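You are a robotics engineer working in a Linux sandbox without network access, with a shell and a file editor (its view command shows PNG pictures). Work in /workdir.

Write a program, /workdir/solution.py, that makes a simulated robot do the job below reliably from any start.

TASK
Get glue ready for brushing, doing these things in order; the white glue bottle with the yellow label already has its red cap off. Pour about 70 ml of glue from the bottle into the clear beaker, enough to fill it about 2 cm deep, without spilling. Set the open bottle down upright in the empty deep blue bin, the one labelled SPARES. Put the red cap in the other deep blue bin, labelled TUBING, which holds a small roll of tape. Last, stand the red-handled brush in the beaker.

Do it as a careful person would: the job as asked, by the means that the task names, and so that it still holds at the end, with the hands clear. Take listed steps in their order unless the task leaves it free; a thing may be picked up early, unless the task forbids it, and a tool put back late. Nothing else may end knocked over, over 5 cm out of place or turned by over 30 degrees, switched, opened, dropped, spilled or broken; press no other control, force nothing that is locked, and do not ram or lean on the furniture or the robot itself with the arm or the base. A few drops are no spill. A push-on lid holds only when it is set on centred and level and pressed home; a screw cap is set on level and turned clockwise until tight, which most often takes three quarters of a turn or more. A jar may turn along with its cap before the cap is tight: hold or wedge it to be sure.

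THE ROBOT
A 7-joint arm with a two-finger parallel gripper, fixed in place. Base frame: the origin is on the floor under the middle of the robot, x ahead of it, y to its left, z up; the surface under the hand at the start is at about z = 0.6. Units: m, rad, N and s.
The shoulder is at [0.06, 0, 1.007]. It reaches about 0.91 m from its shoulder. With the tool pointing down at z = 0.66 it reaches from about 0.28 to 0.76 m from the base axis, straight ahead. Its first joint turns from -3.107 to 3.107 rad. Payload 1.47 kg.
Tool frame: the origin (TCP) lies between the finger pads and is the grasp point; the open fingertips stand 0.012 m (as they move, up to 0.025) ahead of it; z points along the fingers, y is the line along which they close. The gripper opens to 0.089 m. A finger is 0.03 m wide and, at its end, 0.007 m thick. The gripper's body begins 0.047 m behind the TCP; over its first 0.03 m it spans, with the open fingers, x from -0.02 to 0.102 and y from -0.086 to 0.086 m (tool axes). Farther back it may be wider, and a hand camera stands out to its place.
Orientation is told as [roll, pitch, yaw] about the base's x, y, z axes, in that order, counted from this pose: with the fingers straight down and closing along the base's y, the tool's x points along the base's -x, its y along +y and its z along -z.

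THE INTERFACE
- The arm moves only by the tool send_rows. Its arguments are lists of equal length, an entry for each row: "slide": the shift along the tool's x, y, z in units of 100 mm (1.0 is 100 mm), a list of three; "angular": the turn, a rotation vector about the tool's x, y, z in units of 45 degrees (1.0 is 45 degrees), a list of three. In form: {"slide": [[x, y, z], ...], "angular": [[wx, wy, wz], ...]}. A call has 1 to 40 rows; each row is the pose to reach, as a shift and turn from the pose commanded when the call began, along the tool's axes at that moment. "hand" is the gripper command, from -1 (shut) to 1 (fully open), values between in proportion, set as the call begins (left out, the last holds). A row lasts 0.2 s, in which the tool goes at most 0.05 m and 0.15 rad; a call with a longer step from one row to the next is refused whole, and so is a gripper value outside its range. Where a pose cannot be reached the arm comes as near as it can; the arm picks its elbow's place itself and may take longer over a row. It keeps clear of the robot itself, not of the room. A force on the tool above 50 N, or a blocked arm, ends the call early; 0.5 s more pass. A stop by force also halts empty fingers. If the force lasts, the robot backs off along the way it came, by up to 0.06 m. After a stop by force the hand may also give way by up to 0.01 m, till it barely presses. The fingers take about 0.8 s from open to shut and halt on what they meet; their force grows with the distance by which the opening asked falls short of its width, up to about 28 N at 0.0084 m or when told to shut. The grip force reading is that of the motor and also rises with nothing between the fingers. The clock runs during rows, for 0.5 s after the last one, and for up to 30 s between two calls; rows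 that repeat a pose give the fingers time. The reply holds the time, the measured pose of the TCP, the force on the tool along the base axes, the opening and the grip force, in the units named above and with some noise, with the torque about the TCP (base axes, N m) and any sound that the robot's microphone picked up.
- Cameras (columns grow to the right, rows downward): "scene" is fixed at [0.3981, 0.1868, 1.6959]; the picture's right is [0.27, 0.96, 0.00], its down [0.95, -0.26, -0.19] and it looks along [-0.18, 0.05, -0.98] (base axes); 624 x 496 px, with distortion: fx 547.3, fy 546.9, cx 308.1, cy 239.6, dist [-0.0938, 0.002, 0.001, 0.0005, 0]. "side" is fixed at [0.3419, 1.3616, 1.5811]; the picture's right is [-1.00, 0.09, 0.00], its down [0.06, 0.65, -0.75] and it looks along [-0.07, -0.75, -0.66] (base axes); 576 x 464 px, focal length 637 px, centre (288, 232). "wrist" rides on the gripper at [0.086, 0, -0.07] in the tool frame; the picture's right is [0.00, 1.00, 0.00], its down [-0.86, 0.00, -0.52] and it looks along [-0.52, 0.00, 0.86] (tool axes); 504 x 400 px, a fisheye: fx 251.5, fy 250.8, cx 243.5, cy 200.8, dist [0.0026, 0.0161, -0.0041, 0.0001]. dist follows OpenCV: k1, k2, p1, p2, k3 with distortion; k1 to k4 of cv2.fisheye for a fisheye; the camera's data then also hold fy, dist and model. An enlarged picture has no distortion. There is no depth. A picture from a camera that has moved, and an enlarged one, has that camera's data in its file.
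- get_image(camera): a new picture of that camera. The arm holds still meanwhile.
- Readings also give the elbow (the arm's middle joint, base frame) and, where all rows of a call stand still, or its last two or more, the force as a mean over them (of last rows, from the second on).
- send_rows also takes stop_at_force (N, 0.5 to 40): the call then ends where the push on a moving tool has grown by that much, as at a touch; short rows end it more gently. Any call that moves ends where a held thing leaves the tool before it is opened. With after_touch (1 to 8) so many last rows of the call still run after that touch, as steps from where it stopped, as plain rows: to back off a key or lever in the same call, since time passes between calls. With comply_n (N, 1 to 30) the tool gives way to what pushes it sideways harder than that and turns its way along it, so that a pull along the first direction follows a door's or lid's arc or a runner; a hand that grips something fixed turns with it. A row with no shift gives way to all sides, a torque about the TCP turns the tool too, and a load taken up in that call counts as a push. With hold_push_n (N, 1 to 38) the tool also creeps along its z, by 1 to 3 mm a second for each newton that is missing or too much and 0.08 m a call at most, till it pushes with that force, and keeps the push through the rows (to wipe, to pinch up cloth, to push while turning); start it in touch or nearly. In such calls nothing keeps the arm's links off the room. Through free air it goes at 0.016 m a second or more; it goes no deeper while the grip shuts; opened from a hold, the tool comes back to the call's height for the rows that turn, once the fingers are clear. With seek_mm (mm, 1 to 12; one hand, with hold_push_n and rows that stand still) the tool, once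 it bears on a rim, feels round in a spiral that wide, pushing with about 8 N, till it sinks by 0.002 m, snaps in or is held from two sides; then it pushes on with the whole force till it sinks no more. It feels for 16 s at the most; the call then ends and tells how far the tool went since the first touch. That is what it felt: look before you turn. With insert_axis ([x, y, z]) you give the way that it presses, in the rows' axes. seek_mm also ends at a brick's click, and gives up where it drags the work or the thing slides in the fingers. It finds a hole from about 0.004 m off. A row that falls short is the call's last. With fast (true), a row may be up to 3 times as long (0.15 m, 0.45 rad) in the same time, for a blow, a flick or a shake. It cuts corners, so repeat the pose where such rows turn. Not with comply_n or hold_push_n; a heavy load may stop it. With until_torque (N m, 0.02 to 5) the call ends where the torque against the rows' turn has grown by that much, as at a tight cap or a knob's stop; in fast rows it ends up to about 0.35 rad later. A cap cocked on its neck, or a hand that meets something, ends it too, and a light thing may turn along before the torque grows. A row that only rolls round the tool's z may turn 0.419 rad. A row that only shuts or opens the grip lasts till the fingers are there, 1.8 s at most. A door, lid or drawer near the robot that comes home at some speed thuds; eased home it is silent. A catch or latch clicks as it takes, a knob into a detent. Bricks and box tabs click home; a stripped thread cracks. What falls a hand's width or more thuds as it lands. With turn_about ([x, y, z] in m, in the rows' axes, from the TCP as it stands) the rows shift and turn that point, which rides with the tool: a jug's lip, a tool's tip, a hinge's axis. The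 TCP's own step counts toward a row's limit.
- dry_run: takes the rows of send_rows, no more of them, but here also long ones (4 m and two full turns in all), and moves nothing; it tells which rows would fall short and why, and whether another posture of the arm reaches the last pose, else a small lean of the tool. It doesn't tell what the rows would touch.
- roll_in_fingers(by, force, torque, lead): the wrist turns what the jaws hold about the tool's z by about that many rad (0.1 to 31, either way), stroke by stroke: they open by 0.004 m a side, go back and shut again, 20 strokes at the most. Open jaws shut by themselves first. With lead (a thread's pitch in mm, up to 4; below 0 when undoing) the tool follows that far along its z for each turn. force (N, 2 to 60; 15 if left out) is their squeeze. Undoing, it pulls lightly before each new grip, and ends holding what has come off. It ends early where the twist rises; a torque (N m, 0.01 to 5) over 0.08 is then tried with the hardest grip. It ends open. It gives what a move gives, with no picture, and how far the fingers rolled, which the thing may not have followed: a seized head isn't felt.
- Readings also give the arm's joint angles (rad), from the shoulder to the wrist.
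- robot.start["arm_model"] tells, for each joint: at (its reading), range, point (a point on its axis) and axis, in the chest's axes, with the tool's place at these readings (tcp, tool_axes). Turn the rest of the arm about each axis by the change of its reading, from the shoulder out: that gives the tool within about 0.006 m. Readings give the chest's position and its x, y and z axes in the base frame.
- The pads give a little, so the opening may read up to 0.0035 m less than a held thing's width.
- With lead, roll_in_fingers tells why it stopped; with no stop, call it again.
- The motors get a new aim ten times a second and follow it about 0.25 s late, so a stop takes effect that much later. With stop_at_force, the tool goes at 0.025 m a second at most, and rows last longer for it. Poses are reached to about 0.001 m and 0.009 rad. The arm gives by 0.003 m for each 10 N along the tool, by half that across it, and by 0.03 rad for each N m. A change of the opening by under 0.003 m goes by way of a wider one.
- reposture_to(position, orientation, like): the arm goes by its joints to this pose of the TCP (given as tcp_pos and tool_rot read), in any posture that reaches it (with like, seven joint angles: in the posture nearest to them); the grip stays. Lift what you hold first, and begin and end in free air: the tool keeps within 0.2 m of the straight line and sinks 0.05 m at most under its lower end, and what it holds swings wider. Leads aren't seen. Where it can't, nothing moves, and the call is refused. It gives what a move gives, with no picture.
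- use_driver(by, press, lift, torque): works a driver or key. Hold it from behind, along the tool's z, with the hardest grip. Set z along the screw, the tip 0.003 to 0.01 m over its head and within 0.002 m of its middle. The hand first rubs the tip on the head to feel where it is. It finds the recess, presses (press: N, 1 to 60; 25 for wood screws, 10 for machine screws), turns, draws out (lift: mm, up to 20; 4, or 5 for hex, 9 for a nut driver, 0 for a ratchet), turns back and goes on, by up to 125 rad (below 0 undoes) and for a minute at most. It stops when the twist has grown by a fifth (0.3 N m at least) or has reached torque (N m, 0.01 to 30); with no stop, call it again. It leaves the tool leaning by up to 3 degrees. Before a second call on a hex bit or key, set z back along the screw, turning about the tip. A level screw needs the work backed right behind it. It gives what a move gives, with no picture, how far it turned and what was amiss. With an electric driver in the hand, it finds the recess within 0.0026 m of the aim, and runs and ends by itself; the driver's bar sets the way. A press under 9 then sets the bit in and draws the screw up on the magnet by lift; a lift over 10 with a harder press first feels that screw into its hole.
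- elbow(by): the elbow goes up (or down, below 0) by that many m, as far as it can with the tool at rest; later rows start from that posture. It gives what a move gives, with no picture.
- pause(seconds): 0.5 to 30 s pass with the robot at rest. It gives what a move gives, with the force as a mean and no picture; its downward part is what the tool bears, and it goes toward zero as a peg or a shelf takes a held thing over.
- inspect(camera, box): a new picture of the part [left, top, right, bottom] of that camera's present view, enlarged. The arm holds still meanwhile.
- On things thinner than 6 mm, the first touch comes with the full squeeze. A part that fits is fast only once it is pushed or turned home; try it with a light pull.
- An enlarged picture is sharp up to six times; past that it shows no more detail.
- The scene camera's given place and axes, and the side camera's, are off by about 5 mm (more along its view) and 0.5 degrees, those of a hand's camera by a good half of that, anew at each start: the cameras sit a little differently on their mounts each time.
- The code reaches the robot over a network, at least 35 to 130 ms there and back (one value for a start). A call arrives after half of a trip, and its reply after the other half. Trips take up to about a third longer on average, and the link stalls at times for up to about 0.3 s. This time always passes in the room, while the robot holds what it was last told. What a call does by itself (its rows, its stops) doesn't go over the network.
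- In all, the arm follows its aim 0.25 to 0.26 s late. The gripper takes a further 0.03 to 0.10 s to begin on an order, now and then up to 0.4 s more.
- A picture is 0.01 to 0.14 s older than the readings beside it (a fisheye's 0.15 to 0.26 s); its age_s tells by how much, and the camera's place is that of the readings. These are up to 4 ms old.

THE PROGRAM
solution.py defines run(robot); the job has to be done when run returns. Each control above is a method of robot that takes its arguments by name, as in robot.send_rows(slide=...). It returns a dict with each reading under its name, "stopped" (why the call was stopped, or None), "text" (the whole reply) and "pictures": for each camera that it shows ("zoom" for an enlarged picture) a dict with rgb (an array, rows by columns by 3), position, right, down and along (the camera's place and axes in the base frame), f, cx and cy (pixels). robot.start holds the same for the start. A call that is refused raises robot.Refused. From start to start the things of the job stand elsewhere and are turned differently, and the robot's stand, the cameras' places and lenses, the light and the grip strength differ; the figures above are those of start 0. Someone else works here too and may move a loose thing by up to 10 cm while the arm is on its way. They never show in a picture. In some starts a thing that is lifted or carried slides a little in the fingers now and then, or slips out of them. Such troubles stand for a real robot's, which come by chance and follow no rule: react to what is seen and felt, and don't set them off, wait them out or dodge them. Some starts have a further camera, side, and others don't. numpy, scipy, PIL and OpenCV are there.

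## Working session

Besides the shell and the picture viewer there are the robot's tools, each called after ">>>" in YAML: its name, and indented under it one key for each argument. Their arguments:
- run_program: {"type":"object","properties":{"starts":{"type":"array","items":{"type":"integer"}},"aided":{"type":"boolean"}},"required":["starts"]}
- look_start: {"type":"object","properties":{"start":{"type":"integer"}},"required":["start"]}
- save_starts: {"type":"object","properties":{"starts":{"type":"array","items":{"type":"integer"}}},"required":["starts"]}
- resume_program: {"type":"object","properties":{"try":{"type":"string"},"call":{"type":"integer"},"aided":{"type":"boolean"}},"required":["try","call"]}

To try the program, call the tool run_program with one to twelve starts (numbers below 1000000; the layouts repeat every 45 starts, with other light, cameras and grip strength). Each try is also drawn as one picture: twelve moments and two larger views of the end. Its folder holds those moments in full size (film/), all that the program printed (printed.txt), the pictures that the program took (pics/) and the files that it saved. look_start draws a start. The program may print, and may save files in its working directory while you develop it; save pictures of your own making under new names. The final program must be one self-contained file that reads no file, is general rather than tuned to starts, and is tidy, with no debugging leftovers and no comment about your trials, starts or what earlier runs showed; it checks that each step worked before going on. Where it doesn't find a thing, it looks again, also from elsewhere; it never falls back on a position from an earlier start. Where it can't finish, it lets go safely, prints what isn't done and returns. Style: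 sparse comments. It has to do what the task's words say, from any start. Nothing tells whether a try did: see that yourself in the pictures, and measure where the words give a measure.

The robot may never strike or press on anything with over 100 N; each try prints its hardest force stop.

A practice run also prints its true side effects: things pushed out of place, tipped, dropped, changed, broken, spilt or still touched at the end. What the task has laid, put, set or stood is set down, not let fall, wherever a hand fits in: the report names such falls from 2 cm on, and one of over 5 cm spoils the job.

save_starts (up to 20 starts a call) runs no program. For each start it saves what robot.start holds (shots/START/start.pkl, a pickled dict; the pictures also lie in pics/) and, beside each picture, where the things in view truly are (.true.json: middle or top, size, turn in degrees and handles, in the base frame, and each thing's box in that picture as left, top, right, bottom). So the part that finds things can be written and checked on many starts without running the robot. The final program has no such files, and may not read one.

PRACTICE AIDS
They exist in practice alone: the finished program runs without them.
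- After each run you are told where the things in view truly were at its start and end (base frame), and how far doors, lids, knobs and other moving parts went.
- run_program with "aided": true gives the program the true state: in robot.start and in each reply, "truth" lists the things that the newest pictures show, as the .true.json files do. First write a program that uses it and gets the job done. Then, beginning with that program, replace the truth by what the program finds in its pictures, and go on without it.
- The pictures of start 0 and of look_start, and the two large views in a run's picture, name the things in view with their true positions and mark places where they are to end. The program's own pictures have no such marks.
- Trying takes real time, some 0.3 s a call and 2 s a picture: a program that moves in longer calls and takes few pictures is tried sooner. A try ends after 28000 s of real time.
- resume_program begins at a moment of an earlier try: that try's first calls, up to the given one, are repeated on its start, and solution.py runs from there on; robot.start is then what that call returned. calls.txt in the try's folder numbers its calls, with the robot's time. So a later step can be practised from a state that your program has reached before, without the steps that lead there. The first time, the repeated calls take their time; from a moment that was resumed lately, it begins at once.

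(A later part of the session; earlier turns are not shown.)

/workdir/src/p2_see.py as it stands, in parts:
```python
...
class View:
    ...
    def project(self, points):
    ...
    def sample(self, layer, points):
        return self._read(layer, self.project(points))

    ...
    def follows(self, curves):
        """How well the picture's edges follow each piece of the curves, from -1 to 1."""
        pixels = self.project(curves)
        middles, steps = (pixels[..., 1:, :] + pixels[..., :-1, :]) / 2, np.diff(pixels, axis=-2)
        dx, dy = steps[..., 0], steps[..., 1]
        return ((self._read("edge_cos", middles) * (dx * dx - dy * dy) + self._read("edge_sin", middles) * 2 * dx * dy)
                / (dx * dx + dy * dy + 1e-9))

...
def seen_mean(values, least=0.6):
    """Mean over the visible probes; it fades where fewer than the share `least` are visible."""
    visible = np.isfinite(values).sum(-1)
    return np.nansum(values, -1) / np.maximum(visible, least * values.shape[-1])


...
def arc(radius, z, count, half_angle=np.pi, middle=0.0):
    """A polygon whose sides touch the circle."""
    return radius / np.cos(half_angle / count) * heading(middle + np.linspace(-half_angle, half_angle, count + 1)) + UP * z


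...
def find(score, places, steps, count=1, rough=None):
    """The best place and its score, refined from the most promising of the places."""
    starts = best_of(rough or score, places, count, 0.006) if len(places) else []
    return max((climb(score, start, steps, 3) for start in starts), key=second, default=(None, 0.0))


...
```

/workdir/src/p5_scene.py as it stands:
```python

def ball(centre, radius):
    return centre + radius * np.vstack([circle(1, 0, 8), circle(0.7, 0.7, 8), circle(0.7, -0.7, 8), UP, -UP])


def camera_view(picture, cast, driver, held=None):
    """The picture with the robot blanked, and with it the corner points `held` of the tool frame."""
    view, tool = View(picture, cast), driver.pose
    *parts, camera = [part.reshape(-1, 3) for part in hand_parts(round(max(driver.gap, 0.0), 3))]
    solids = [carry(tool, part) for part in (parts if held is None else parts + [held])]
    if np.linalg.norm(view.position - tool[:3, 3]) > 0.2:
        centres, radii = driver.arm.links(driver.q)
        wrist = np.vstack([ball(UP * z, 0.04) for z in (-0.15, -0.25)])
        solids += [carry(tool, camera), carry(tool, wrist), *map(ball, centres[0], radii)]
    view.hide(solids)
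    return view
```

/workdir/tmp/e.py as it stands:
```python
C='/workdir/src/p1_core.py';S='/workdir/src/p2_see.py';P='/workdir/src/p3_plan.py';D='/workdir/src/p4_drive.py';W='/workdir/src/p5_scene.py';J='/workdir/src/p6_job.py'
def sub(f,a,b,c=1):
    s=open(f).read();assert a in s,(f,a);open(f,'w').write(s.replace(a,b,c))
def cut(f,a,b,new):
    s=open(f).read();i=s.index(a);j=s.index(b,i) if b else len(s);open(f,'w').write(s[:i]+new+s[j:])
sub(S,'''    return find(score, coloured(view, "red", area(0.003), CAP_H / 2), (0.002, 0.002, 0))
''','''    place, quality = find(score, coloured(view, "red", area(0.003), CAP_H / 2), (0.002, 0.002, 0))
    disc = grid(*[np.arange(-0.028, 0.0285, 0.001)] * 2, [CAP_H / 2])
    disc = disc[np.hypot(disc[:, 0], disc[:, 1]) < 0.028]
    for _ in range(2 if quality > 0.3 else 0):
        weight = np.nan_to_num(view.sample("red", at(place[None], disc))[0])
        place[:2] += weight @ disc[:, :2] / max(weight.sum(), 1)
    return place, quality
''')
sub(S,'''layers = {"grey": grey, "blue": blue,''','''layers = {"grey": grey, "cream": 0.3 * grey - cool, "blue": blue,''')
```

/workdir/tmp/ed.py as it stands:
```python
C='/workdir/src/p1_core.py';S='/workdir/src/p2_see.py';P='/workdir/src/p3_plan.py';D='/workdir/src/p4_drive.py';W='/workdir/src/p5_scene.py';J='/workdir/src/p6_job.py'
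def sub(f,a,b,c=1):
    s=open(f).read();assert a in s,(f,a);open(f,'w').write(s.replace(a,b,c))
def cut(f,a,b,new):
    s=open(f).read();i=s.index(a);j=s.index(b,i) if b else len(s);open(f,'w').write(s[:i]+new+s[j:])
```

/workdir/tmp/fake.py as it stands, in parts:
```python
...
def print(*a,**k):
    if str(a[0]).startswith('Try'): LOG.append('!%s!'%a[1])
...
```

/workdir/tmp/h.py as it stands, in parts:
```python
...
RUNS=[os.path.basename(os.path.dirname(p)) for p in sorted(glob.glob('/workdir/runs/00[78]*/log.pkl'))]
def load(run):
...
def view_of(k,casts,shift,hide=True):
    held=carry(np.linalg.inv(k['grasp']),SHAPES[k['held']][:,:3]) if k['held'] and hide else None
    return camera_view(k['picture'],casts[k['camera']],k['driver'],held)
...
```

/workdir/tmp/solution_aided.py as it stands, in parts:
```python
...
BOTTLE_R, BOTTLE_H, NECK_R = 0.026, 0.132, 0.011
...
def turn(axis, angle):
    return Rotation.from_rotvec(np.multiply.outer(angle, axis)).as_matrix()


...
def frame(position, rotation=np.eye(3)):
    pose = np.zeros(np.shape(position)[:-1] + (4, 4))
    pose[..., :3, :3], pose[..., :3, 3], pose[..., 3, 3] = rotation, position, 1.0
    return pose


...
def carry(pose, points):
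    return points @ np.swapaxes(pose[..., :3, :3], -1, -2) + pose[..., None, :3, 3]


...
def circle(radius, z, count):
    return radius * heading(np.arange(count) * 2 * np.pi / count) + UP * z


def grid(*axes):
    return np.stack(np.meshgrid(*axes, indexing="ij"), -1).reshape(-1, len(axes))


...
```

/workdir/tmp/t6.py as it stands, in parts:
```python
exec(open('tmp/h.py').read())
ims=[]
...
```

View /workdir/tmp/m.png

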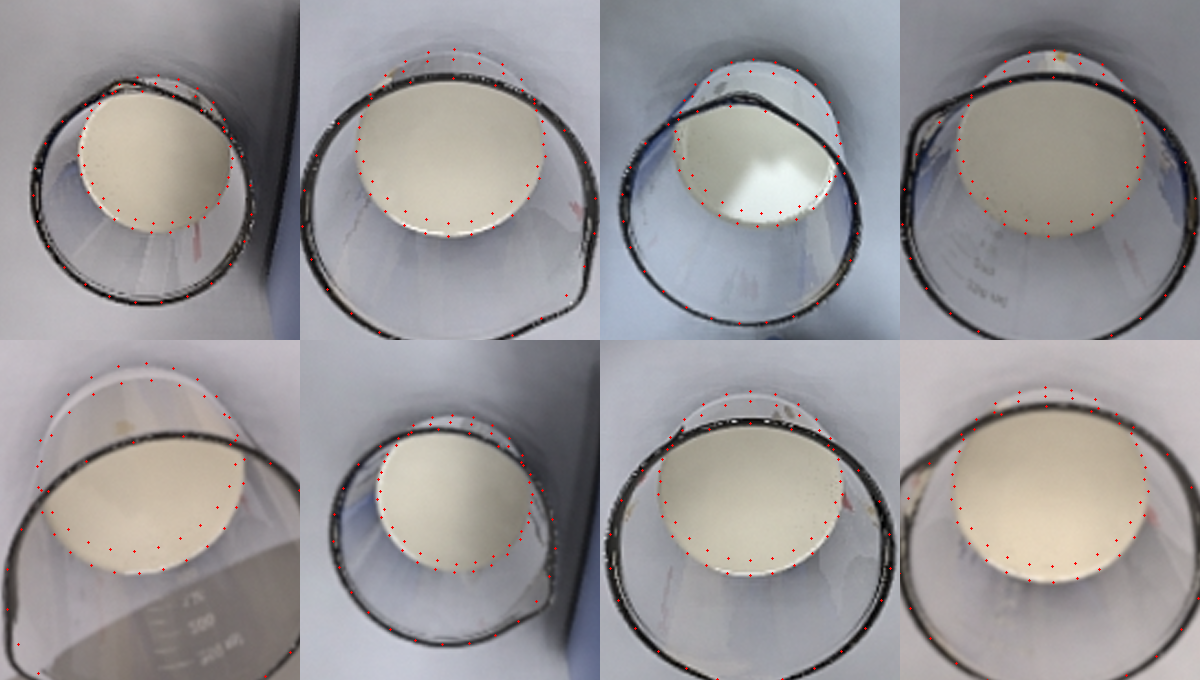

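```bash
cd /workdir && cat tmp/ed.py > tmp/e.py && cat >> tmp/e.py <<'E'
sub(S,'''"cream": 0.3 * grey - cool, ''','')
s=open(S).read()+'''

def slid(grasp, slides):
    """A held thing in the tool frame after sliding along the tool's x and z and turning between the pads."""
    x, z, pitch = np.atleast_2d(slides).T
    return frame(np.column_stack([x, 0 * x, z]), turn([0, 1, 0], pitch)) @ np.linalg.inv(grasp)


def held_bottle_score(view, poses):
    curves = [arc(NECK_R - 0.0003, BOTTLE_H, 24), arc(NECK_R - 0.002, BOTTLE_H, 24), arc(BOTTLE_R, 0.1, 16, 1.0)]
    label, plain = (view.sample("yellow", carry(poses, np.vstack([arc(BOTTLE_R, z, 4, 0.3) for z in heights])))
                    for heights in ((0.03, 0.06, 0.08), (0.088, 0.1)))
    return (np.mean([seen_mean(view.follows(carry(poses, curve))) for curve in curves], 0)
            + 0.3 * (seen_mean(label) - seen_mean(plain)))


def held_brush_score(view, poses):
    def strip(*xs):
        return carry(poses, grid(xs, [-0.003, 0.0, 0.003], [0.01]))

    pink = seen_mean(view.sample("pink", strip(-0.08, -0.076, -0.06, -0.04, -0.02, 0.0, 0.006, 0.01)))
    beyond = seen_mean(view.sample("pink", strip(-0.1, -0.092, -0.087, 0.017, 0.024, 0.035)))
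    ferrule, bristles = (seen_mean(view.sample("grey", strip(*xs)), 0.01) for xs in ((0.02, 0.034), (0.055, 0.075)))
    return pink - beyond + 0.2 * np.tanh((ferrule - bristles) / 0.5)


def find_slide(view, tool, name, grasp, last):
    """How the held bottle or brush has slid, and how well the picture bears that out."""
    look = held_bottle_score if name == "bottle" else held_brush_score
    steps = np.array([0.001, 0.002, 0.05] if name == "bottle" else [0.002, 0.002, 0.02])

    def score(slides):
        return look(view, tool @ slid(grasp, slides)) - 0.006 * np.linalg.norm((slides - last) / [0.001, 0.001, 0.02], axis=1)

    counts = (12, 6, 5) if name == "bottle" else (3, 3, 15)
    slides = last + steps * grid(*[np.arange(-count, count + 1) for count in counts])
    return find(score, slides, steps / 2, 3)
'''
open(S,'w').write(s)
E
python3 tmp/e.py; cat > tmp/t7.py <<'E'
exec(open('tmp/h.py').read())
ims=[];name=sys.argv[1];show=eval(sys.argv[2])
for run in RUNS:
    S,K,casts,_=load(run);o=[];g0=None
    for i,k in enumerate(K):
        if k['held']!=name or k['camera']!='wrist': g0=None;continue
        v=view_of(k,casts,0,False);g=k['grasp']
        if name=='brush' and g[0,2]<0: continue
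        if g0 is None: last=np.zeros(3)
        sl,q=find_slide(v,k['pose'],name,g,last);last=sl
        if g0 is None: g0=sl
        P=(k['pose']@slid(g,sl-g0))[0];t=k['true'].get(name)
        c=carry(P,np.array([[0,0,.066 if name=='bottle' else .006]]))[0]
        e='' if t is None else 'e%.0f/%+.0f'%(1000*np.linalg.norm(c-t['centre']),np.degrees(np.arccos(min(1,P[2,2])))-t['tilt'])
        o.append('%d:%s%.2f %s'%(i,('(%.0f,%.0f,%.0f)'%(*(sl[:2]*1000),np.degrees(sl[2]))),q,e))
        if (run[9:],i) in show:
            P=(k['pose']@slid(g,sl))[0]
            pts=np.vstack([arc(.011,.132,24),arc(.009,.132,24),arc(.026,.1,30),arc(.026,.083,8,.6),arc(.026,0,8,.6)]) if name=='bottle' else grid([-.083,-.06,.013,.04,.083],np.linspace(-.012,.012,5),[.01])
            px=v.project(carry(P,pts));M=np.array([[1.6,0,130-1.6*245],[0,1.6,170-1.6*275]]);im=cv2.warpAffine(k['picture']['rgb'],M,(260,340),flags=cv2.INTER_CUBIC)
            for q in px: cv2.circle(im,tuple((M@[*q,1]).round().astype(int)),1,(0,255,0),-1)
            cv2.putText(im,'%s:%d'%(run[9:],i),(2,14),0,.5,(255,255,0),1);ims.append(im)
    if o: print(run[9:],' '.join(o if len(o)<8 else o[:4]+o[6::3]))
while len(ims)%5: ims.append(0*ims[0])
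cv2.imwrite('tmp/m.png',np.vstack([np.hstack(ims[k:k+5]) for k in range(0,len(ims),5)])[...,::-1])
E
python3 tmp/t7.py bottle "[('3',8),('3',9),('3',13),('13',8),('13',15),('13',20),('2',9),('2',14),('9',10),('26',11)]"
```

```text
0 7:(2,-3,-1)0.51 e1/+0 8:(4,-5,-1)0.46 e3/+0 9:(4,-5,-1)0.49 e3/-0 10:(3,-4,-1)0.39 e2/+0 13:(3,-5,-1)0.38 e2/+0 16:(4,-6,-2)0.40 e4/+1
24 7:(2,-3,-1)0.77 e1/+0 8:(3,-4,-1)0.84 e1/-0 9:(2,-4,-1)0.74 e1/-0 10:(2,-3,-1)0.84 e1/+0 13:(2,-3,-1)0.77 e1/-1 16:(2,-2,-1)0.86 e1/-0
11 8:(1,2,0)0.56 e0/+0 9:(1,4,1)0.69 e2/-1 10:(1,4,2)0.65 e2/-1 11:(1,3,3)0.62 e2/-2 14:(1,3,1)0.66 e1/-0 17:(1,5,2)0.67 e3/-1
13 8:(1,1,0)0.89 e0/+0 9:(1,1,0)0.92 e1/+0 10:(2,1,0)0.81 e1/-0 11:(2,2,2)0.73 e2/-2 14:(4,0,3)0.85 e3/+2 17:(3,1,4)0.92 e2/+1 20:(4,-2,3)0.91 e5/-2
18 8:(-2,2,-0)0.80 e1/+0 9:(-2,4,-0)0.71 e1/-0 10:(-2,3,1)0.74 e1/-1 11:(-1,4,1)0.76 e2/-1 12:(-1,4,2)0.80 e1/-2 13:(-2,4,1)0.73 e2/-1
2 8:(-2,-1,0)0.77 e1/+0 9:(-2,-1,0)0.69 e1/-0 10:(-2,-1,0)0.65 e1/-0 11:(1,-4,-2)0.58 e4/+1 14:(4,-8,-4)0.67 e9/+3 17:(4,-9,-4)0.70 e9/+3
21 8:(8,-2,1)0.37 e1/+0 9:(5,-8,-8)0.31 e8/+9 10:(5,-9,-9)0.40 e10/+10 11:(7,-8,-7)0.38 e8/+9 14:(7,-11,-8)0.38 e10/+9 17:(5,-9,-9)0.42 e9/+11
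26 8:(0,-7,-2)0.49 e1/+0 9:(0,-6,-1)0.64 e1/-0 10:(3,-10,-3)0.47 e4/+0 11:(8,-17,-7)0.49 e11/+4 14:(4,-9,-24)0.16 e8/+18 17:(5,-13,-6)0.59 e8/+3
3 8:(-1,-2,0)0.74 e1/-1 9:(-2,5,9)0.77 e2/+0 10:(-2,4,9)0.78 e2/+1 11:(-3,4,9)0.72 e2/+0 12:(-6,7,11)0.69 e3/-1 13:(-6,7,11)0.72 e2/-0 14:(-6,7,11)0.74 e3/-1
30 8:(1,-4,0)0.72 e3/+0 9:(7,-9,-4)0.82 e10/+3 10:(7,-10,-3)0.69 e11/+3 11:(7,-10,-3)0.68 e11/+3 12:(7,-10,-3)0.68 e11/+3 13:(4,-6,-0)0.69 e5/+1
35 8:(-0,1,1)0.76 e0/+0 9:(1,0,1)0.71 e2/+0 10:(1,-0,1)0.62 e1/+0 11:(1,1,2)0.61 e2/-1 14:(1,0,1)0.64 e1/-0 17:(0,3,4)0.74 e3/+3
42 8:(1,-2,0)0.77 e1/+0 9:(6,-8,-3)0.76 e7/+2 10:(4,-7,-2)0.78 e6/+2 11:(5,-7,-2)0.69 e6/+2 12:(5,-8,-2)0.65 e7/+1 13:(3,-6,-1)0.65 e4/+1
7 8:(-0,5,1)0.55 e0/+0 9:(-0,5,0)0.54 e0/+1 10:(-1,5,-1)0.59 e3/+2 11:(-0,3,-1)0.57 e3/+3 14:(-1,6,2)0.61 e2/-0 17:(-0,4,-0)0.54 e2/+2
9 8:(5,-3,1)0.57 e1/+0 9:(4,-2,3)0.69 e2/-2 10:(5,-4,1)0.46 e1/+0 11:(7,-5,2)0.50 e3/-1 14:(6,-5,-1)0.46 e2/+2 17:(5,-6,-0)0.57 e3/+2
```

View /workdir/tmp/m.png

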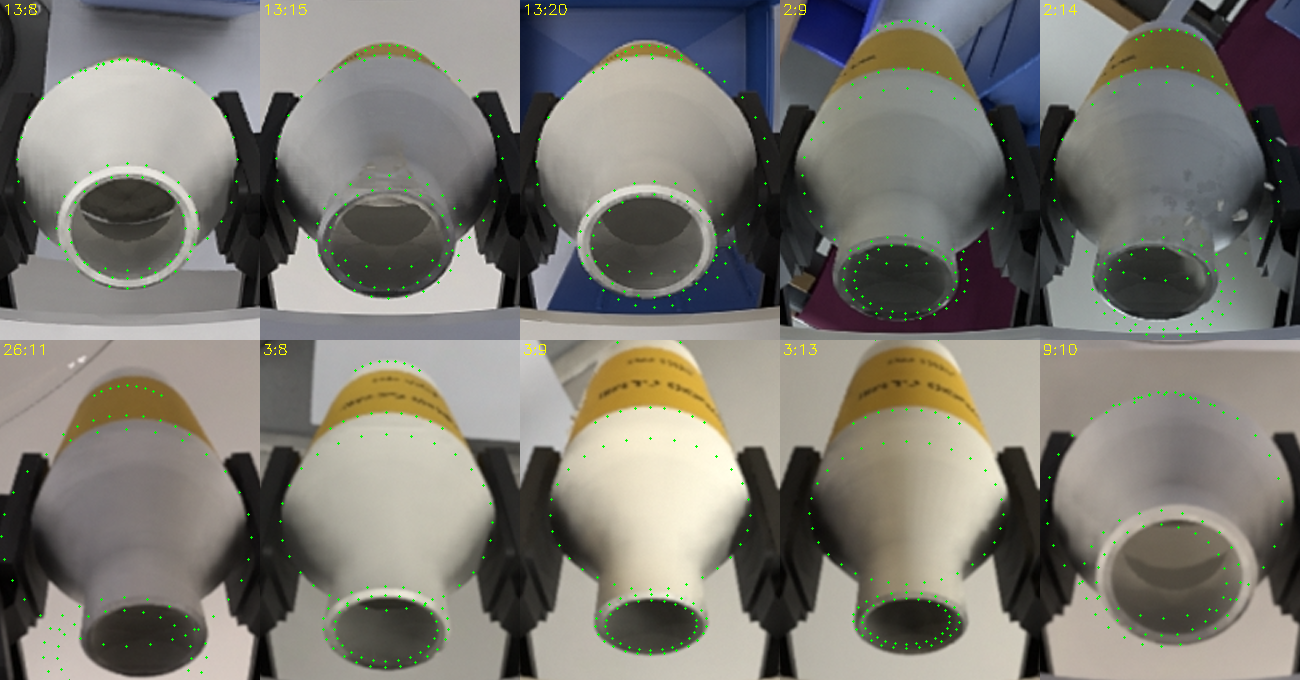

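```bash
cd /workdir && cat tmp/ed.py > tmp/e.py && cat >> tmp/e.py <<'E'
cut(S,'def slid(','def held_brush_score','''def slid(grasp, slides):
    """A held thing in the tool frame after a shift along the tool's axes and a turn between the pads."""
    slides = np.atleast_2d(slides)
    return frame(slides[:, :3], turn([0, 1, 0], slides[:, 3])) @ np.linalg.inv(grasp)


def held_bottle_score(view, poses):
    mouth = [arc(radius, BOTTLE_H, 28) for radius in (NECK_R, NECK_R - 0.002)]
    body = [arc(BOTTLE_R, z, 6, 0.6) for z in (0.002, 0.083, 0.1)]
    label, plain = (view.sample("yellow", carry(poses, np.vstack([arc(BOTTLE_R, z, 4, 0.3) for z in heights])))
                    for heights in ((0.03, 0.06, 0.08), (0.088, 0.1)))
    edges = [seen_mean(view.follows(carry(poses, curve))) for curve in mouth + body]
    return np.dot([0.4, 0.3, 0.1, 0.1, 0.1], edges) + 0.2 * (seen_mean(label) - seen_mean(plain))


''')
cut(S,'def find_slide','','''def find_slide(view, tool, name, grasp, last=None):
    """How the held bottle or brush has slid since the last look, and how well the picture bears that out.

    The first look, before lifting, gives the shift that is only due to the camera's seat."""
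    look = held_bottle_score if name == "bottle" else held_brush_score
    if last is None:
        last, steps, counts = np.zeros(4), np.array([0.001, 0.001, 0.002, 0.0]), (9, 7, 4, 0)
    elif name == "bottle":
        steps, counts = np.array([0.001, 0.0, 0.002, 0.04]), (12, 0, 6, 6)
    else:
        steps, counts = np.array([0.002, 0.0, 0.002, 0.02]), (2, 0, 2, 15)

    def score(slides):
        return look(view, tool @ slid(grasp, slides)) - np.linalg.norm((slides - last) * [8, 8, 8, 0.3], axis=1)

    slides = last + steps * grid(*[np.arange(-count, count + 1) for count in counts])
    slide, quality = find(score, slides, steps / 2)
    return (slide if quality > score(last[None])[0] + 0.06 else last), quality
''')
sub('/workdir/tmp/t7.py',"if g0 is None: last=np.zeros(3)","if g0 is None: last=None")
sub('/workdir/tmp/t7.py',"'(%.0f,%.0f,%.0f)'%(*(sl[:2]*1000),np.degrees(sl[2]))","'(%.0f,%.0f,%.0f,%.0f)'%(*(sl[:3]*1000),np.degrees(sl[3])) if not np.array_equal(sl,prev) else ''")
sub('/workdir/tmp/t7.py',"        sl,q=find","        prev=last;sl,q=find")
sub('/workdir/tmp/t7.py',"o if len(o)<8 else o[:4]+o[6::3]","[x for j,x in enumerate(o) if '(' in x or j%4==0]")
E
python3 tmp/e.py; python3 tmp/t7.py bottle "[('3',8),('3',9),('21',8),('13',15),('13',20),('2',9),('2',14),('9',10),('26',11),('30',10)]"; cp tmp/m.png tmp/m1.png;  python3 tmp/t7.py brush "[('11',33),('11',34),('11',36),('7',33),('7',36),('9',39),('9',42),('0',28),('0',31),('24',30)]"; python3 -c "
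import cv2,numpy as np
cv2.imwrite('tmp/m.png',np.vstack([cv2.imread('tmp/m1.png'),cv2.imread('tmp/m.png')]))"
```

```text
0 7:(0,-2,-1,0)0.92 e1/+0 11:0.71 e1/-0 14:(1,-2,-2,1)0.72 e1/-0 15:0.70 e2/-1 16:(1,-2,-2,-1)0.71 e1/+1
24 7:(-0,-1,-0,0)0.98 e1/+0 11:(-0,-1,-1,0)0.92 e1/+0 15:0.82 e1/+0
11 8:(2,-2,2,0)0.76 e0/+0 12:0.71 e1/-0 13:(2,-2,1,1)0.74 e1/-1 14:(3,-2,2,1)0.75 e0/-1 15:(2,-2,2,1)0.79 e1/-1 16:0.79 e1/-1 17:(2,-2,2,1)0.76 e0/-1 18:(3,-2,3,1)0.95 e0/+1
13 8:(1,0,1,0)0.87 e0/+0 11:(2,0,1,1)0.76 e1/-1 12:0.77 e2/-1 14:(4,0,0,3)0.77 e2/+2 16:0.82 e2/+1 19:(3,0,1,5)0.94 e2/-0 20:(4,0,-2,4)0.80 e4/-1 21:(1,0,3,5)0.91 e1/-0
18 8:(-1,1,2,0)0.84 e1/+0 12:(-1,1,2,-1)0.77 e1/+1 13:(-1,1,2,-1)0.72 e1/+1
2 8:(-3,-1,-1,0)0.92 e1/+0 10:(-1,-1,-2,0)0.78 e2/-0 12:0.65 e2/-0 13:(0,-1,-4,-2)0.68 e4/+1 16:0.67 e4/+1 17:(-0,-1,-3,-2)0.85 e4/+1 18:(-2,-1,-1,0)0.88 e2/+0 19:(-0,-1,-3,-2)0.93 e3/+1
21 8:(1,-4,1,0)0.75 e1/+0 9:(0,-4,1,0)0.74 e1/+0 11:(1,-4,2,0)0.74 e1/+1 12:(0,-4,2,1)0.78 e1/+0 16:0.76 e1/-0
26 8:(-2,3,-4,0)0.71 e1/+0 12:0.75 e1/+0 16:(-5,3,-4,-2)0.62 e4/+2 17:(-1,3,-6,-1)0.79 e2/+1 18:(-3,3,-3,1)0.69 e2/+1
3 8:(-1,0,-3,0)0.81 e1/-1 9:(-3,0,5,9)0.80 e1/+0 11:(-4,0,5,10)0.83 e1/+0 12:0.84 e1/-0
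30 8:(1,-1,-3,0)0.81 e3/+0 9:(2,-1,-4,-1)0.89 e5/+1 12:0.79 e4/+0
35 8:(0,1,-1,0)0.87 e0/+0 9:(1,1,-0,1)0.87 e2/-1 12:0.81 e1/-0 16:0.86 e1/-0
42 8:(1,-1,-2,0)0.86 e1/+0 10:(2,-1,-4,-1)0.79 e2/+1 12:0.75 e2/+0 13:(2,-1,-4,0)0.77 e1/-0
7 8:(-0,-1,4,0)0.73 e0/+0 9:(-1,-1,5,1)0.82 e1/-0 12:0.81 e1/-0 16:0.82 e1/-0
9 8:(6,2,-6,0)0.68 e1/+0 11:(6,2,-4,1)0.71 e2/-1 12:0.69 e2/-1 16:0.74 e2/-1 18:(5,2,-3,2)0.82 e3/+2
0 29:(7,6,-8,0)0.91 e1/-1
24 28:(9,5,-8,0)0.95 e0/+0
11 33:(4,6,-3,0)0.89 e1/+0 34:(6,6,-3,7)0.80 e6/-0
7 33:(11,-7,-6,0)0.97 e1/-1 34:(10,-7,-6,-1)0.99 e1/-1
9 39:(5,-5,-8,0)0.68 e1/-1 40:(10,-5,-7,-2)0.89 e5/-2 42:(12,-5,-7,-3)0.94 e6/-3
```

View /workdir/tmp/m.png

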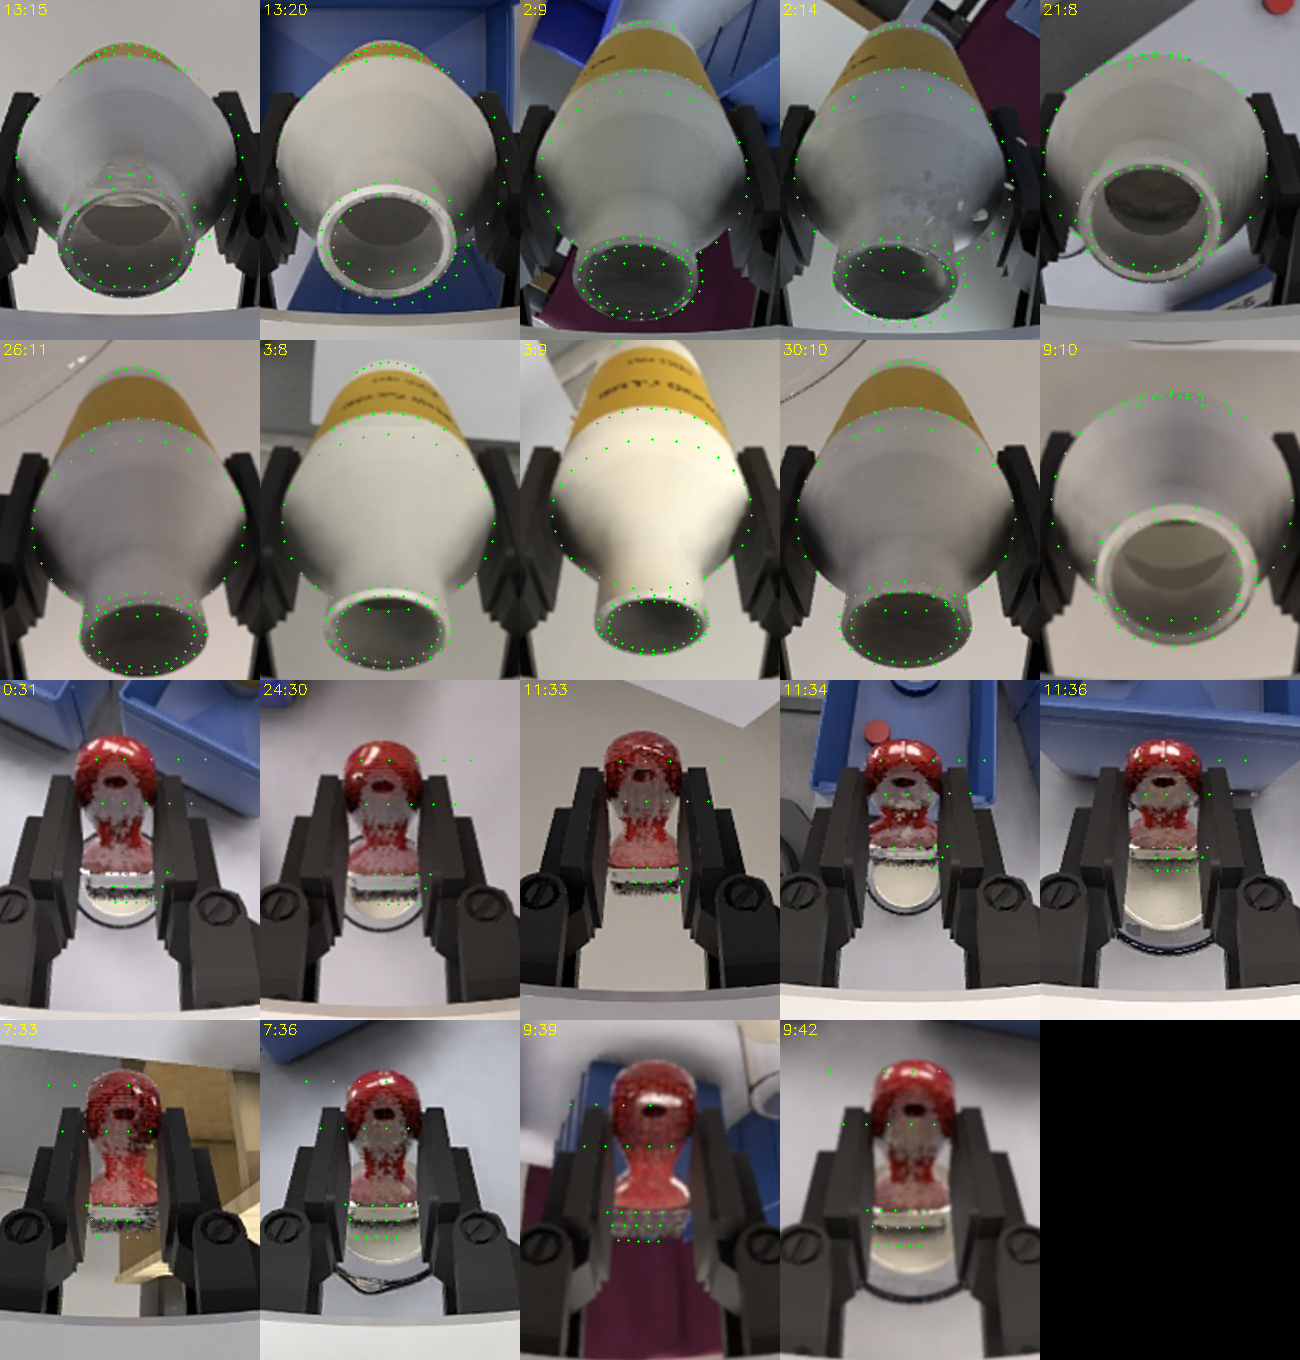

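```bash
cd /workdir; wc -l src/*.py; cat src/p1_core.py
```

```text
  270 src/p1_core.py
  397 src/p2_see.py
  240 src/p3_plan.py
   58 src/p4_drive.py
   16 src/p5_scene.py
  243 src/p6_job.py
 1224 total
"""Pours glue into the beaker, puts bottle and cap in their bins and stands the brush in the glue."""
from dataclasses import dataclass
from functools import lru_cache
from itertools import product

import cv2
import numpy as np
from scipy.sparse.csgraph import dijkstra
from scipy.spatial.transform import Rotation

UP = np.array([0.0, 0.0, 1.0])
TABLE_Z = 0.6
TABLE_SIZE = (0.595, 0.62)
CLUTTER_Z = TABLE_Z + 0.135
HOVER_Z = CLUTTER_Z + 0.04

# Fixed furniture in the table's frame (origin at its near right corner): x0, x1, y0, y1, top.
BENCH = (0.485, 1.5, 0.297, 1.5, 0.752)
RACK = (-0.6, 0.43, 0.665, 0.78, 0.93)
WALL = (-2.0, 2.0, -1.0, -0.205, 3.0)
# The robot's own stand, in the base frame.
STAND = (-0.137, 0.165, -0.125, 0.225, 0.742)
POLE = (-0.1, 0.18)

BOTTLE_R, BOTTLE_H, NECK_R = 0.026, 0.132, 0.011
BOTTLE_PROFILE = [(0.0, BOTTLE_R), (0.1, BOTTLE_R), (0.117, NECK_R), (BOTTLE_H, NECK_R)]
BEAKER_R, BEAKER_H = 0.0355, 0.095
CAP_R, CAP_H = 0.014, 0.016
BIN_L, BIN_W, BIN_H, BIN_FRONT_H, BIN_WALL = 0.235, 0.15, 0.125, 0.06, 0.004
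BIN_FLOOR_Z = TABLE_Z + 0.004
BINS = ("spares", "tubing")
TAPE_R, TAPE_H = 0.031, 0.023
TRAY_L, TRAY_W, TRAY_H = 0.245, 0.11, 0.075

# The brush's x runs from its middle toward the bristles: x and half width.
BRUSH_OUTLINE = np.array([(-0.083, 0.002), (-0.078, 0.008), (-0.06, 0.0115), (-0.045, 0.0105),
                          (-0.03, 0.008), (-0.02, 0.0075), (-0.01, 0.012), (0.0, 0.0155),
                          (0.013, 0.018), (0.083, 0.0195)])
BRUSH_TIP, BRUSH_H = 0.083, 0.012

THINGS = ("bottle", "beaker", "cap", "brush", *BINS, "tape")
WIDTHS = {"bottle": 0.052, "cap": 0.027, "brush": 0.021}
BOTTLE_RELEASE, CAP_RELEASE, BRUSH_RELEASE = 0.066, 0.036, 0.05
VIEWPOINTS = [(0.25, 0.45, 0.6), (0.33, 0.17, 0.0), (0.45, 0.17, 0.0), (0.2, 0.17, -1.2), (0.3, 0.2, 1.6), (0.3, 0.45, 2.0)]
POUR_ML, NEWTON_PER_ML = 70.0, 0.0101
CARRY_TILT = np.radians(58)

OPEN_GAP = 0.0886
FINGERS_DOWN = np.diag([-1.0, 1.0, -1.0])
# The hand camera in the tool frame: its right, down and along, and its place.
CAMERA = np.array([[0, -0.856, -0.517, 0.086], [1, 0, 0, 0], [0, -0.517, 0.856, -0.07], [0, 0, 0, 1]])


class Failure(Exception):
    """A step that cannot be finished."""


class Setback(Failure):
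    """Something went wrong that a fresh attempt may mend."""


def turn(axis, angle):
    return Rotation.from_rotvec(np.multiply.outer(angle, axis)).as_matrix()


def turn_z(angle):
    return turn(UP, angle)


def heading(angle):
    return np.stack([np.cos(angle), np.sin(angle), np.zeros_like(angle)], -1)


def wrap(angle):
    return (angle + np.pi) % (2 * np.pi) - np.pi


def rotation_vector(matrix):
    return Rotation.from_matrix(matrix).as_rotvec()


def frame(position, rotation=np.eye(3)):
    pose = np.zeros(np.shape(position)[:-1] + (4, 4))
    pose[..., :3, :3], pose[..., :3, 3], pose[..., 3, 3] = rotation, position, 1.0
    return pose


def standing(place, z=TABLE_Z):
    return frame([place[0], place[1], z], turn_z(place[2]))


def raised(pose, height):
    return frame(UP * height) @ pose


def carry(pose, points):
    return points @ np.swapaxes(pose[..., :3, :3], -1, -2) + pose[..., None, :3, 3]


def tool_axes(azimuth, lean, camera_ahead=False):
    """Fingers leaning from straight down toward the azimuth."""
    return turn_z(azimuth) @ turn([0, -1, 0], lean) @ FINGERS_DOWN @ turn_z(np.pi * camera_ahead)


def circle(radius, z, count):
    return radius * heading(np.arange(count) * 2 * np.pi / count) + UP * z


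def grid(*axes):
    return np.stack(np.meshgrid(*axes, indexing="ij"), -1).reshape(-1, len(axes))


def segment(a, b, step):
    return np.linspace(a, b, int(np.ceil(np.linalg.norm(np.subtract(b, a)) / step)) + 1)


def spheres(points, radius):
    points = np.atleast_2d(points)
    return np.column_stack([points, np.broadcast_to(radius, len(points))])


def fingertip_z(gap):
    return 0.012 + 0.055 * (np.cos(np.arcsin((gap / 2 - 0.0088) / 0.055)) - 0.7644)


@lru_cache(maxsize=None)
def hand_parts(gap):
    """Convex parts of the hand in the tool frame, each as two facing quadrilaterals."""
    def slab(profile, half_x, side):
        return np.array([[(s * half_x, side * y, z) for y, z in profile] for s in (-1, 1)])

    def block(profile, half_y):
        return np.array([[(x, s * half_y, z) for x, z in profile] for s in (-1, 1)])

    def section(half_x, half_y, z):
        return [(half_x, half_y, z), (-half_x, half_y, z), (-half_x, -half_y, z), (half_x, -half_y, z)]

    inner, tip = gap / 2, fingertip_z(gap)
    swing = 0.7008 - np.arcsin((inner - 0.0088) / 0.055)
    pivot = np.array([0.035, -0.0907])
    knuckle = pivot + turn_z(swing)[:2, :2] @ [0.0505, 0.0215]
    joint = (inner + 0.031, tip - 0.057)
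    parts = []
    for side in (-1, 1):
        pad = [(inner, tip), (inner + 0.008, tip), (inner + 0.017, tip - 0.04), (inner, tip - 0.04)]
        link = [(inner + 0.017, tip - 0.037), joint, knuckle, (0.02, -0.075)]
        parts += [slab(pad, 0.015, side), slab(link, 0.009, side)]
    parts.append(np.array([section(0.02, 0.05, -0.047), section(0.037, 0.046, -0.15)]))
    parts.append(block([(-0.058, -0.08), (-0.03, -0.08), (-0.03, -0.122), (-0.058, -0.122)], 0.015))
    parts.append(block([(0.07, -0.086), (0.094, -0.062), (0.107, -0.084), (0.082, -0.101)], 0.014))
    return parts


@lru_cache(maxsize=None)
def hand_spheres(gap):
    edges = []
    for near, far in hand_parts(gap):
        for k in range(4):
            for a, b in (near[k], near[k - 1]), (far[k], far[k - 1]), (near[k], far[k]):
                edges.append(segment(a, b, 0.013))
    edges = np.unique(np.vstack(edges).round(4), axis=0)
    return np.vstack([spheres(edges, 0.0),
                      spheres(grid([0.0], [-0.03, -0.01, 0.01, 0.03], [-0.067, -0.09]), 0.02),
                      spheres(grid([0.0], [0.0], np.arange(-0.255, -0.12, 0.025)), 0.04),
                      spheres(segment((0.035, 0, -0.125), (0.08, 0, -0.09), 0.01), 0.006),
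                      spheres((0.0, 0.045, -0.165), 0.012), spheres((0.0, -0.045, -0.165), 0.012)])


def bottle_spheres():
    heights = np.array([0.0, 0.02, 0.04, 0.06, 0.08, 0.1, 0.117, BOTTLE_H])
    radii = np.interp(heights, *zip(*BOTTLE_PROFILE))
    return spheres(np.vstack([circle(r, z, 12) for r, z in zip(radii, heights)]), 0.0)


def brush_half_width(x):
    return np.interp(x, *BRUSH_OUTLINE.T)


def brush_spheres():
    points = grid(np.linspace(-BRUSH_TIP, BRUSH_TIP, 18), [-1.0, 1.0], [0.001, BRUSH_H - 0.001])
    points[:, 1] *= brush_half_width(points[:, 0])
    return spheres(points, 0.0)


SHAPES = {"bottle": bottle_spheres(), "brush": brush_spheres(),
          "cap": spheres(np.vstack([circle(CAP_R, z, 8) for z in (0.0, CAP_H)]), 0.0)}


class Arm:
    """Kinematics for whole batches of postures."""

    def __init__(self, start):
        model = start["arm_model"]
        chest = frame(start["chest position"], np.transpose(start["chest axes"]))
        self.reference = np.array(model["at"])
        self.low, self.high = np.transpose(model["range"])
        self.points = carry(chest, np.array(model["point"]))
        axes = np.array(model["axis"]) @ chest[:3, :3].T
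        self.axes = axes / np.linalg.norm(axes, axis=1, keepdims=True)
        self.cross = np.array([np.cross(np.eye(3), axis) for axis in self.axes])
        self.tool = chest @ frame(model["tcp"], Rotation.from_matrix(np.transpose(model["tool_axes"])).as_matrix())
        self.shoulder = self.points[0]

    def forward(self, q):
        """Tool poses, joint positions and joint axes."""
        change = np.atleast_2d(q) - self.reference
        count = len(change)
        sine, versine = np.sin(change)[..., None, None], 1 - np.cos(change)[..., None, None]
        link = np.tile(np.eye(4), (count, 1, 1))
        points, axes = np.zeros((2, count, 7, 3))
        for j, cross in enumerate(self.cross):
            rotation = link[:, :3, :3]
            points[:, j] = rotation @ self.points[j] + link[:, :3, 3]
            axes[:, j] = rotation @ self.axes[j]
            link[:, :3, :3] = rotation @ (np.eye(3) + sine[:, j] * cross + versine[:, j] * (cross @ cross))
            link[:, :3, 3] = points[:, j] - link[:, :3, :3] @ self.points[j]
        return link @ self.tool, points, axes

    def solve(self, poses, q, steps):
        """Least joint motion from q to the poses, as the controller goes; also the error left."""
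        q = np.array(q, ndmin=2)
        for _ in range(steps):
            tool, points, axes = self.forward(q)
            twist = rotation_vector(poses[..., :3, :3] @ np.swapaxes(tool[:, :3, :3], 1, 2))
            error = np.hstack([poses[..., :3, 3] - tool[:, :3, 3], 0.3 * twist])
            columns = np.concatenate([np.cross(axes, tool[:, None, :3, 3] - points), 0.3 * axes], 2)
            gram = np.swapaxes(columns, 1, 2) @ columns + 2e-5 * np.eye(6)
            step = (columns @ np.linalg.solve(gram, error[..., None]))[..., 0]
            q += step / np.maximum(1.0, np.abs(step).max(1, keepdims=True) / 0.4)
        return q, np.linalg.norm(error, axis=1)

    def postures(self, poses):
        """Elbow-up postures for each pose, with the index of the pose that each one reaches."""
        options = grid(np.arange(len(poses)), [-0.7, 0.0, 0.7], [-1.0, 1.0])
        index, swivel, flip = options[:, 0].astype(int), options[:, 1], options[:, 2]
        poses = poses[index]
        wrist = poses[:, :3, 3] - 0.247 * poses[:, :3, 2] - self.shoulder
        reach = np.clip(np.linalg.norm(wrist, axis=1) - 0.04, 0.25, 0.62)
        bend = 2 * np.arccos(reach / 0.65)
        q = np.zeros((len(poses), 7))
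        q[:, 0] = np.arctan2(wrist[:, 1], wrist[:, 0]) - 0.7 * swivel
        q[:, 1] = np.arccos(wrist[:, 2] / np.linalg.norm(wrist, axis=1)) - 0.55 * bend - 0.18
        q[:, 2], q[:, 3] = swivel, bend + 0.4
        tool, _, axes = self.forward(q)
        forearm = np.stack([np.cross(axes[:, 5], axes[:, 4]), axes[:, 5], axes[:, 4]], -1)
        needed = np.swapaxes(forearm, 1, 2) @ poses[:, :3, :3] @ np.swapaxes(tool[:, :3, :3], 1, 2) @ forearm
        q[:, 4] = np.arctan2(flip * needed[:, 1, 2], flip * needed[:, 0, 2])
        q[:, 5] = flip * np.arccos(np.clip(needed[:, 2, 2], -1, 1))
        q[:, 6] = np.arctan2(flip * needed[:, 2, 1], -flip * needed[:, 2, 0])
        q, error = self.solve(poses, q, 14)
        q = wrap(q)
        good = (error < 5e-4) & (self.slack(q) > 0)
        return q[good], index[good]

    def slack(self, q):
        """Angle left to joint ends, to a stretched elbow and to the arm folding onto itself."""
        low = np.maximum(self.low + 0.08, [-3.0, -0.9, -1.7, 0.6, -3.0, -1.5, -3.0])
        high = np.minimum(self.high - 0.08, [3.0, 1.9, 1.7, 2.85, 3.0, 2.2, 3.0])
        return np.minimum(q - low, high - q).min(-1)

    def links(self, q):
        """Spheres round the upper arm (the first three), the forearm and the wrist."""
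        _, points, axes = self.forward(q)
        shoulder, elbow, wrist = points[:, 1], points[:, 3], points[:, 5]
        centres = [(shoulder + elbow) / 2, elbow - 0.04 * axes[:, 3], elbow + 0.04 * axes[:, 3]]
        centres += [wrist - back * axes[:, 4] for back in (0.28, 0.21, 0.14, 0.07)]
        centres += [wrist + side * axes[:, 5] for side in (-0.04, 0.0, 0.04)]
        radii = [0.085, 0.075, 0.075, 0.065, 0.07, 0.075, 0.07, 0.052, 0.055, 0.052]
        return np.stack(centres, 1), np.array(radii)
```

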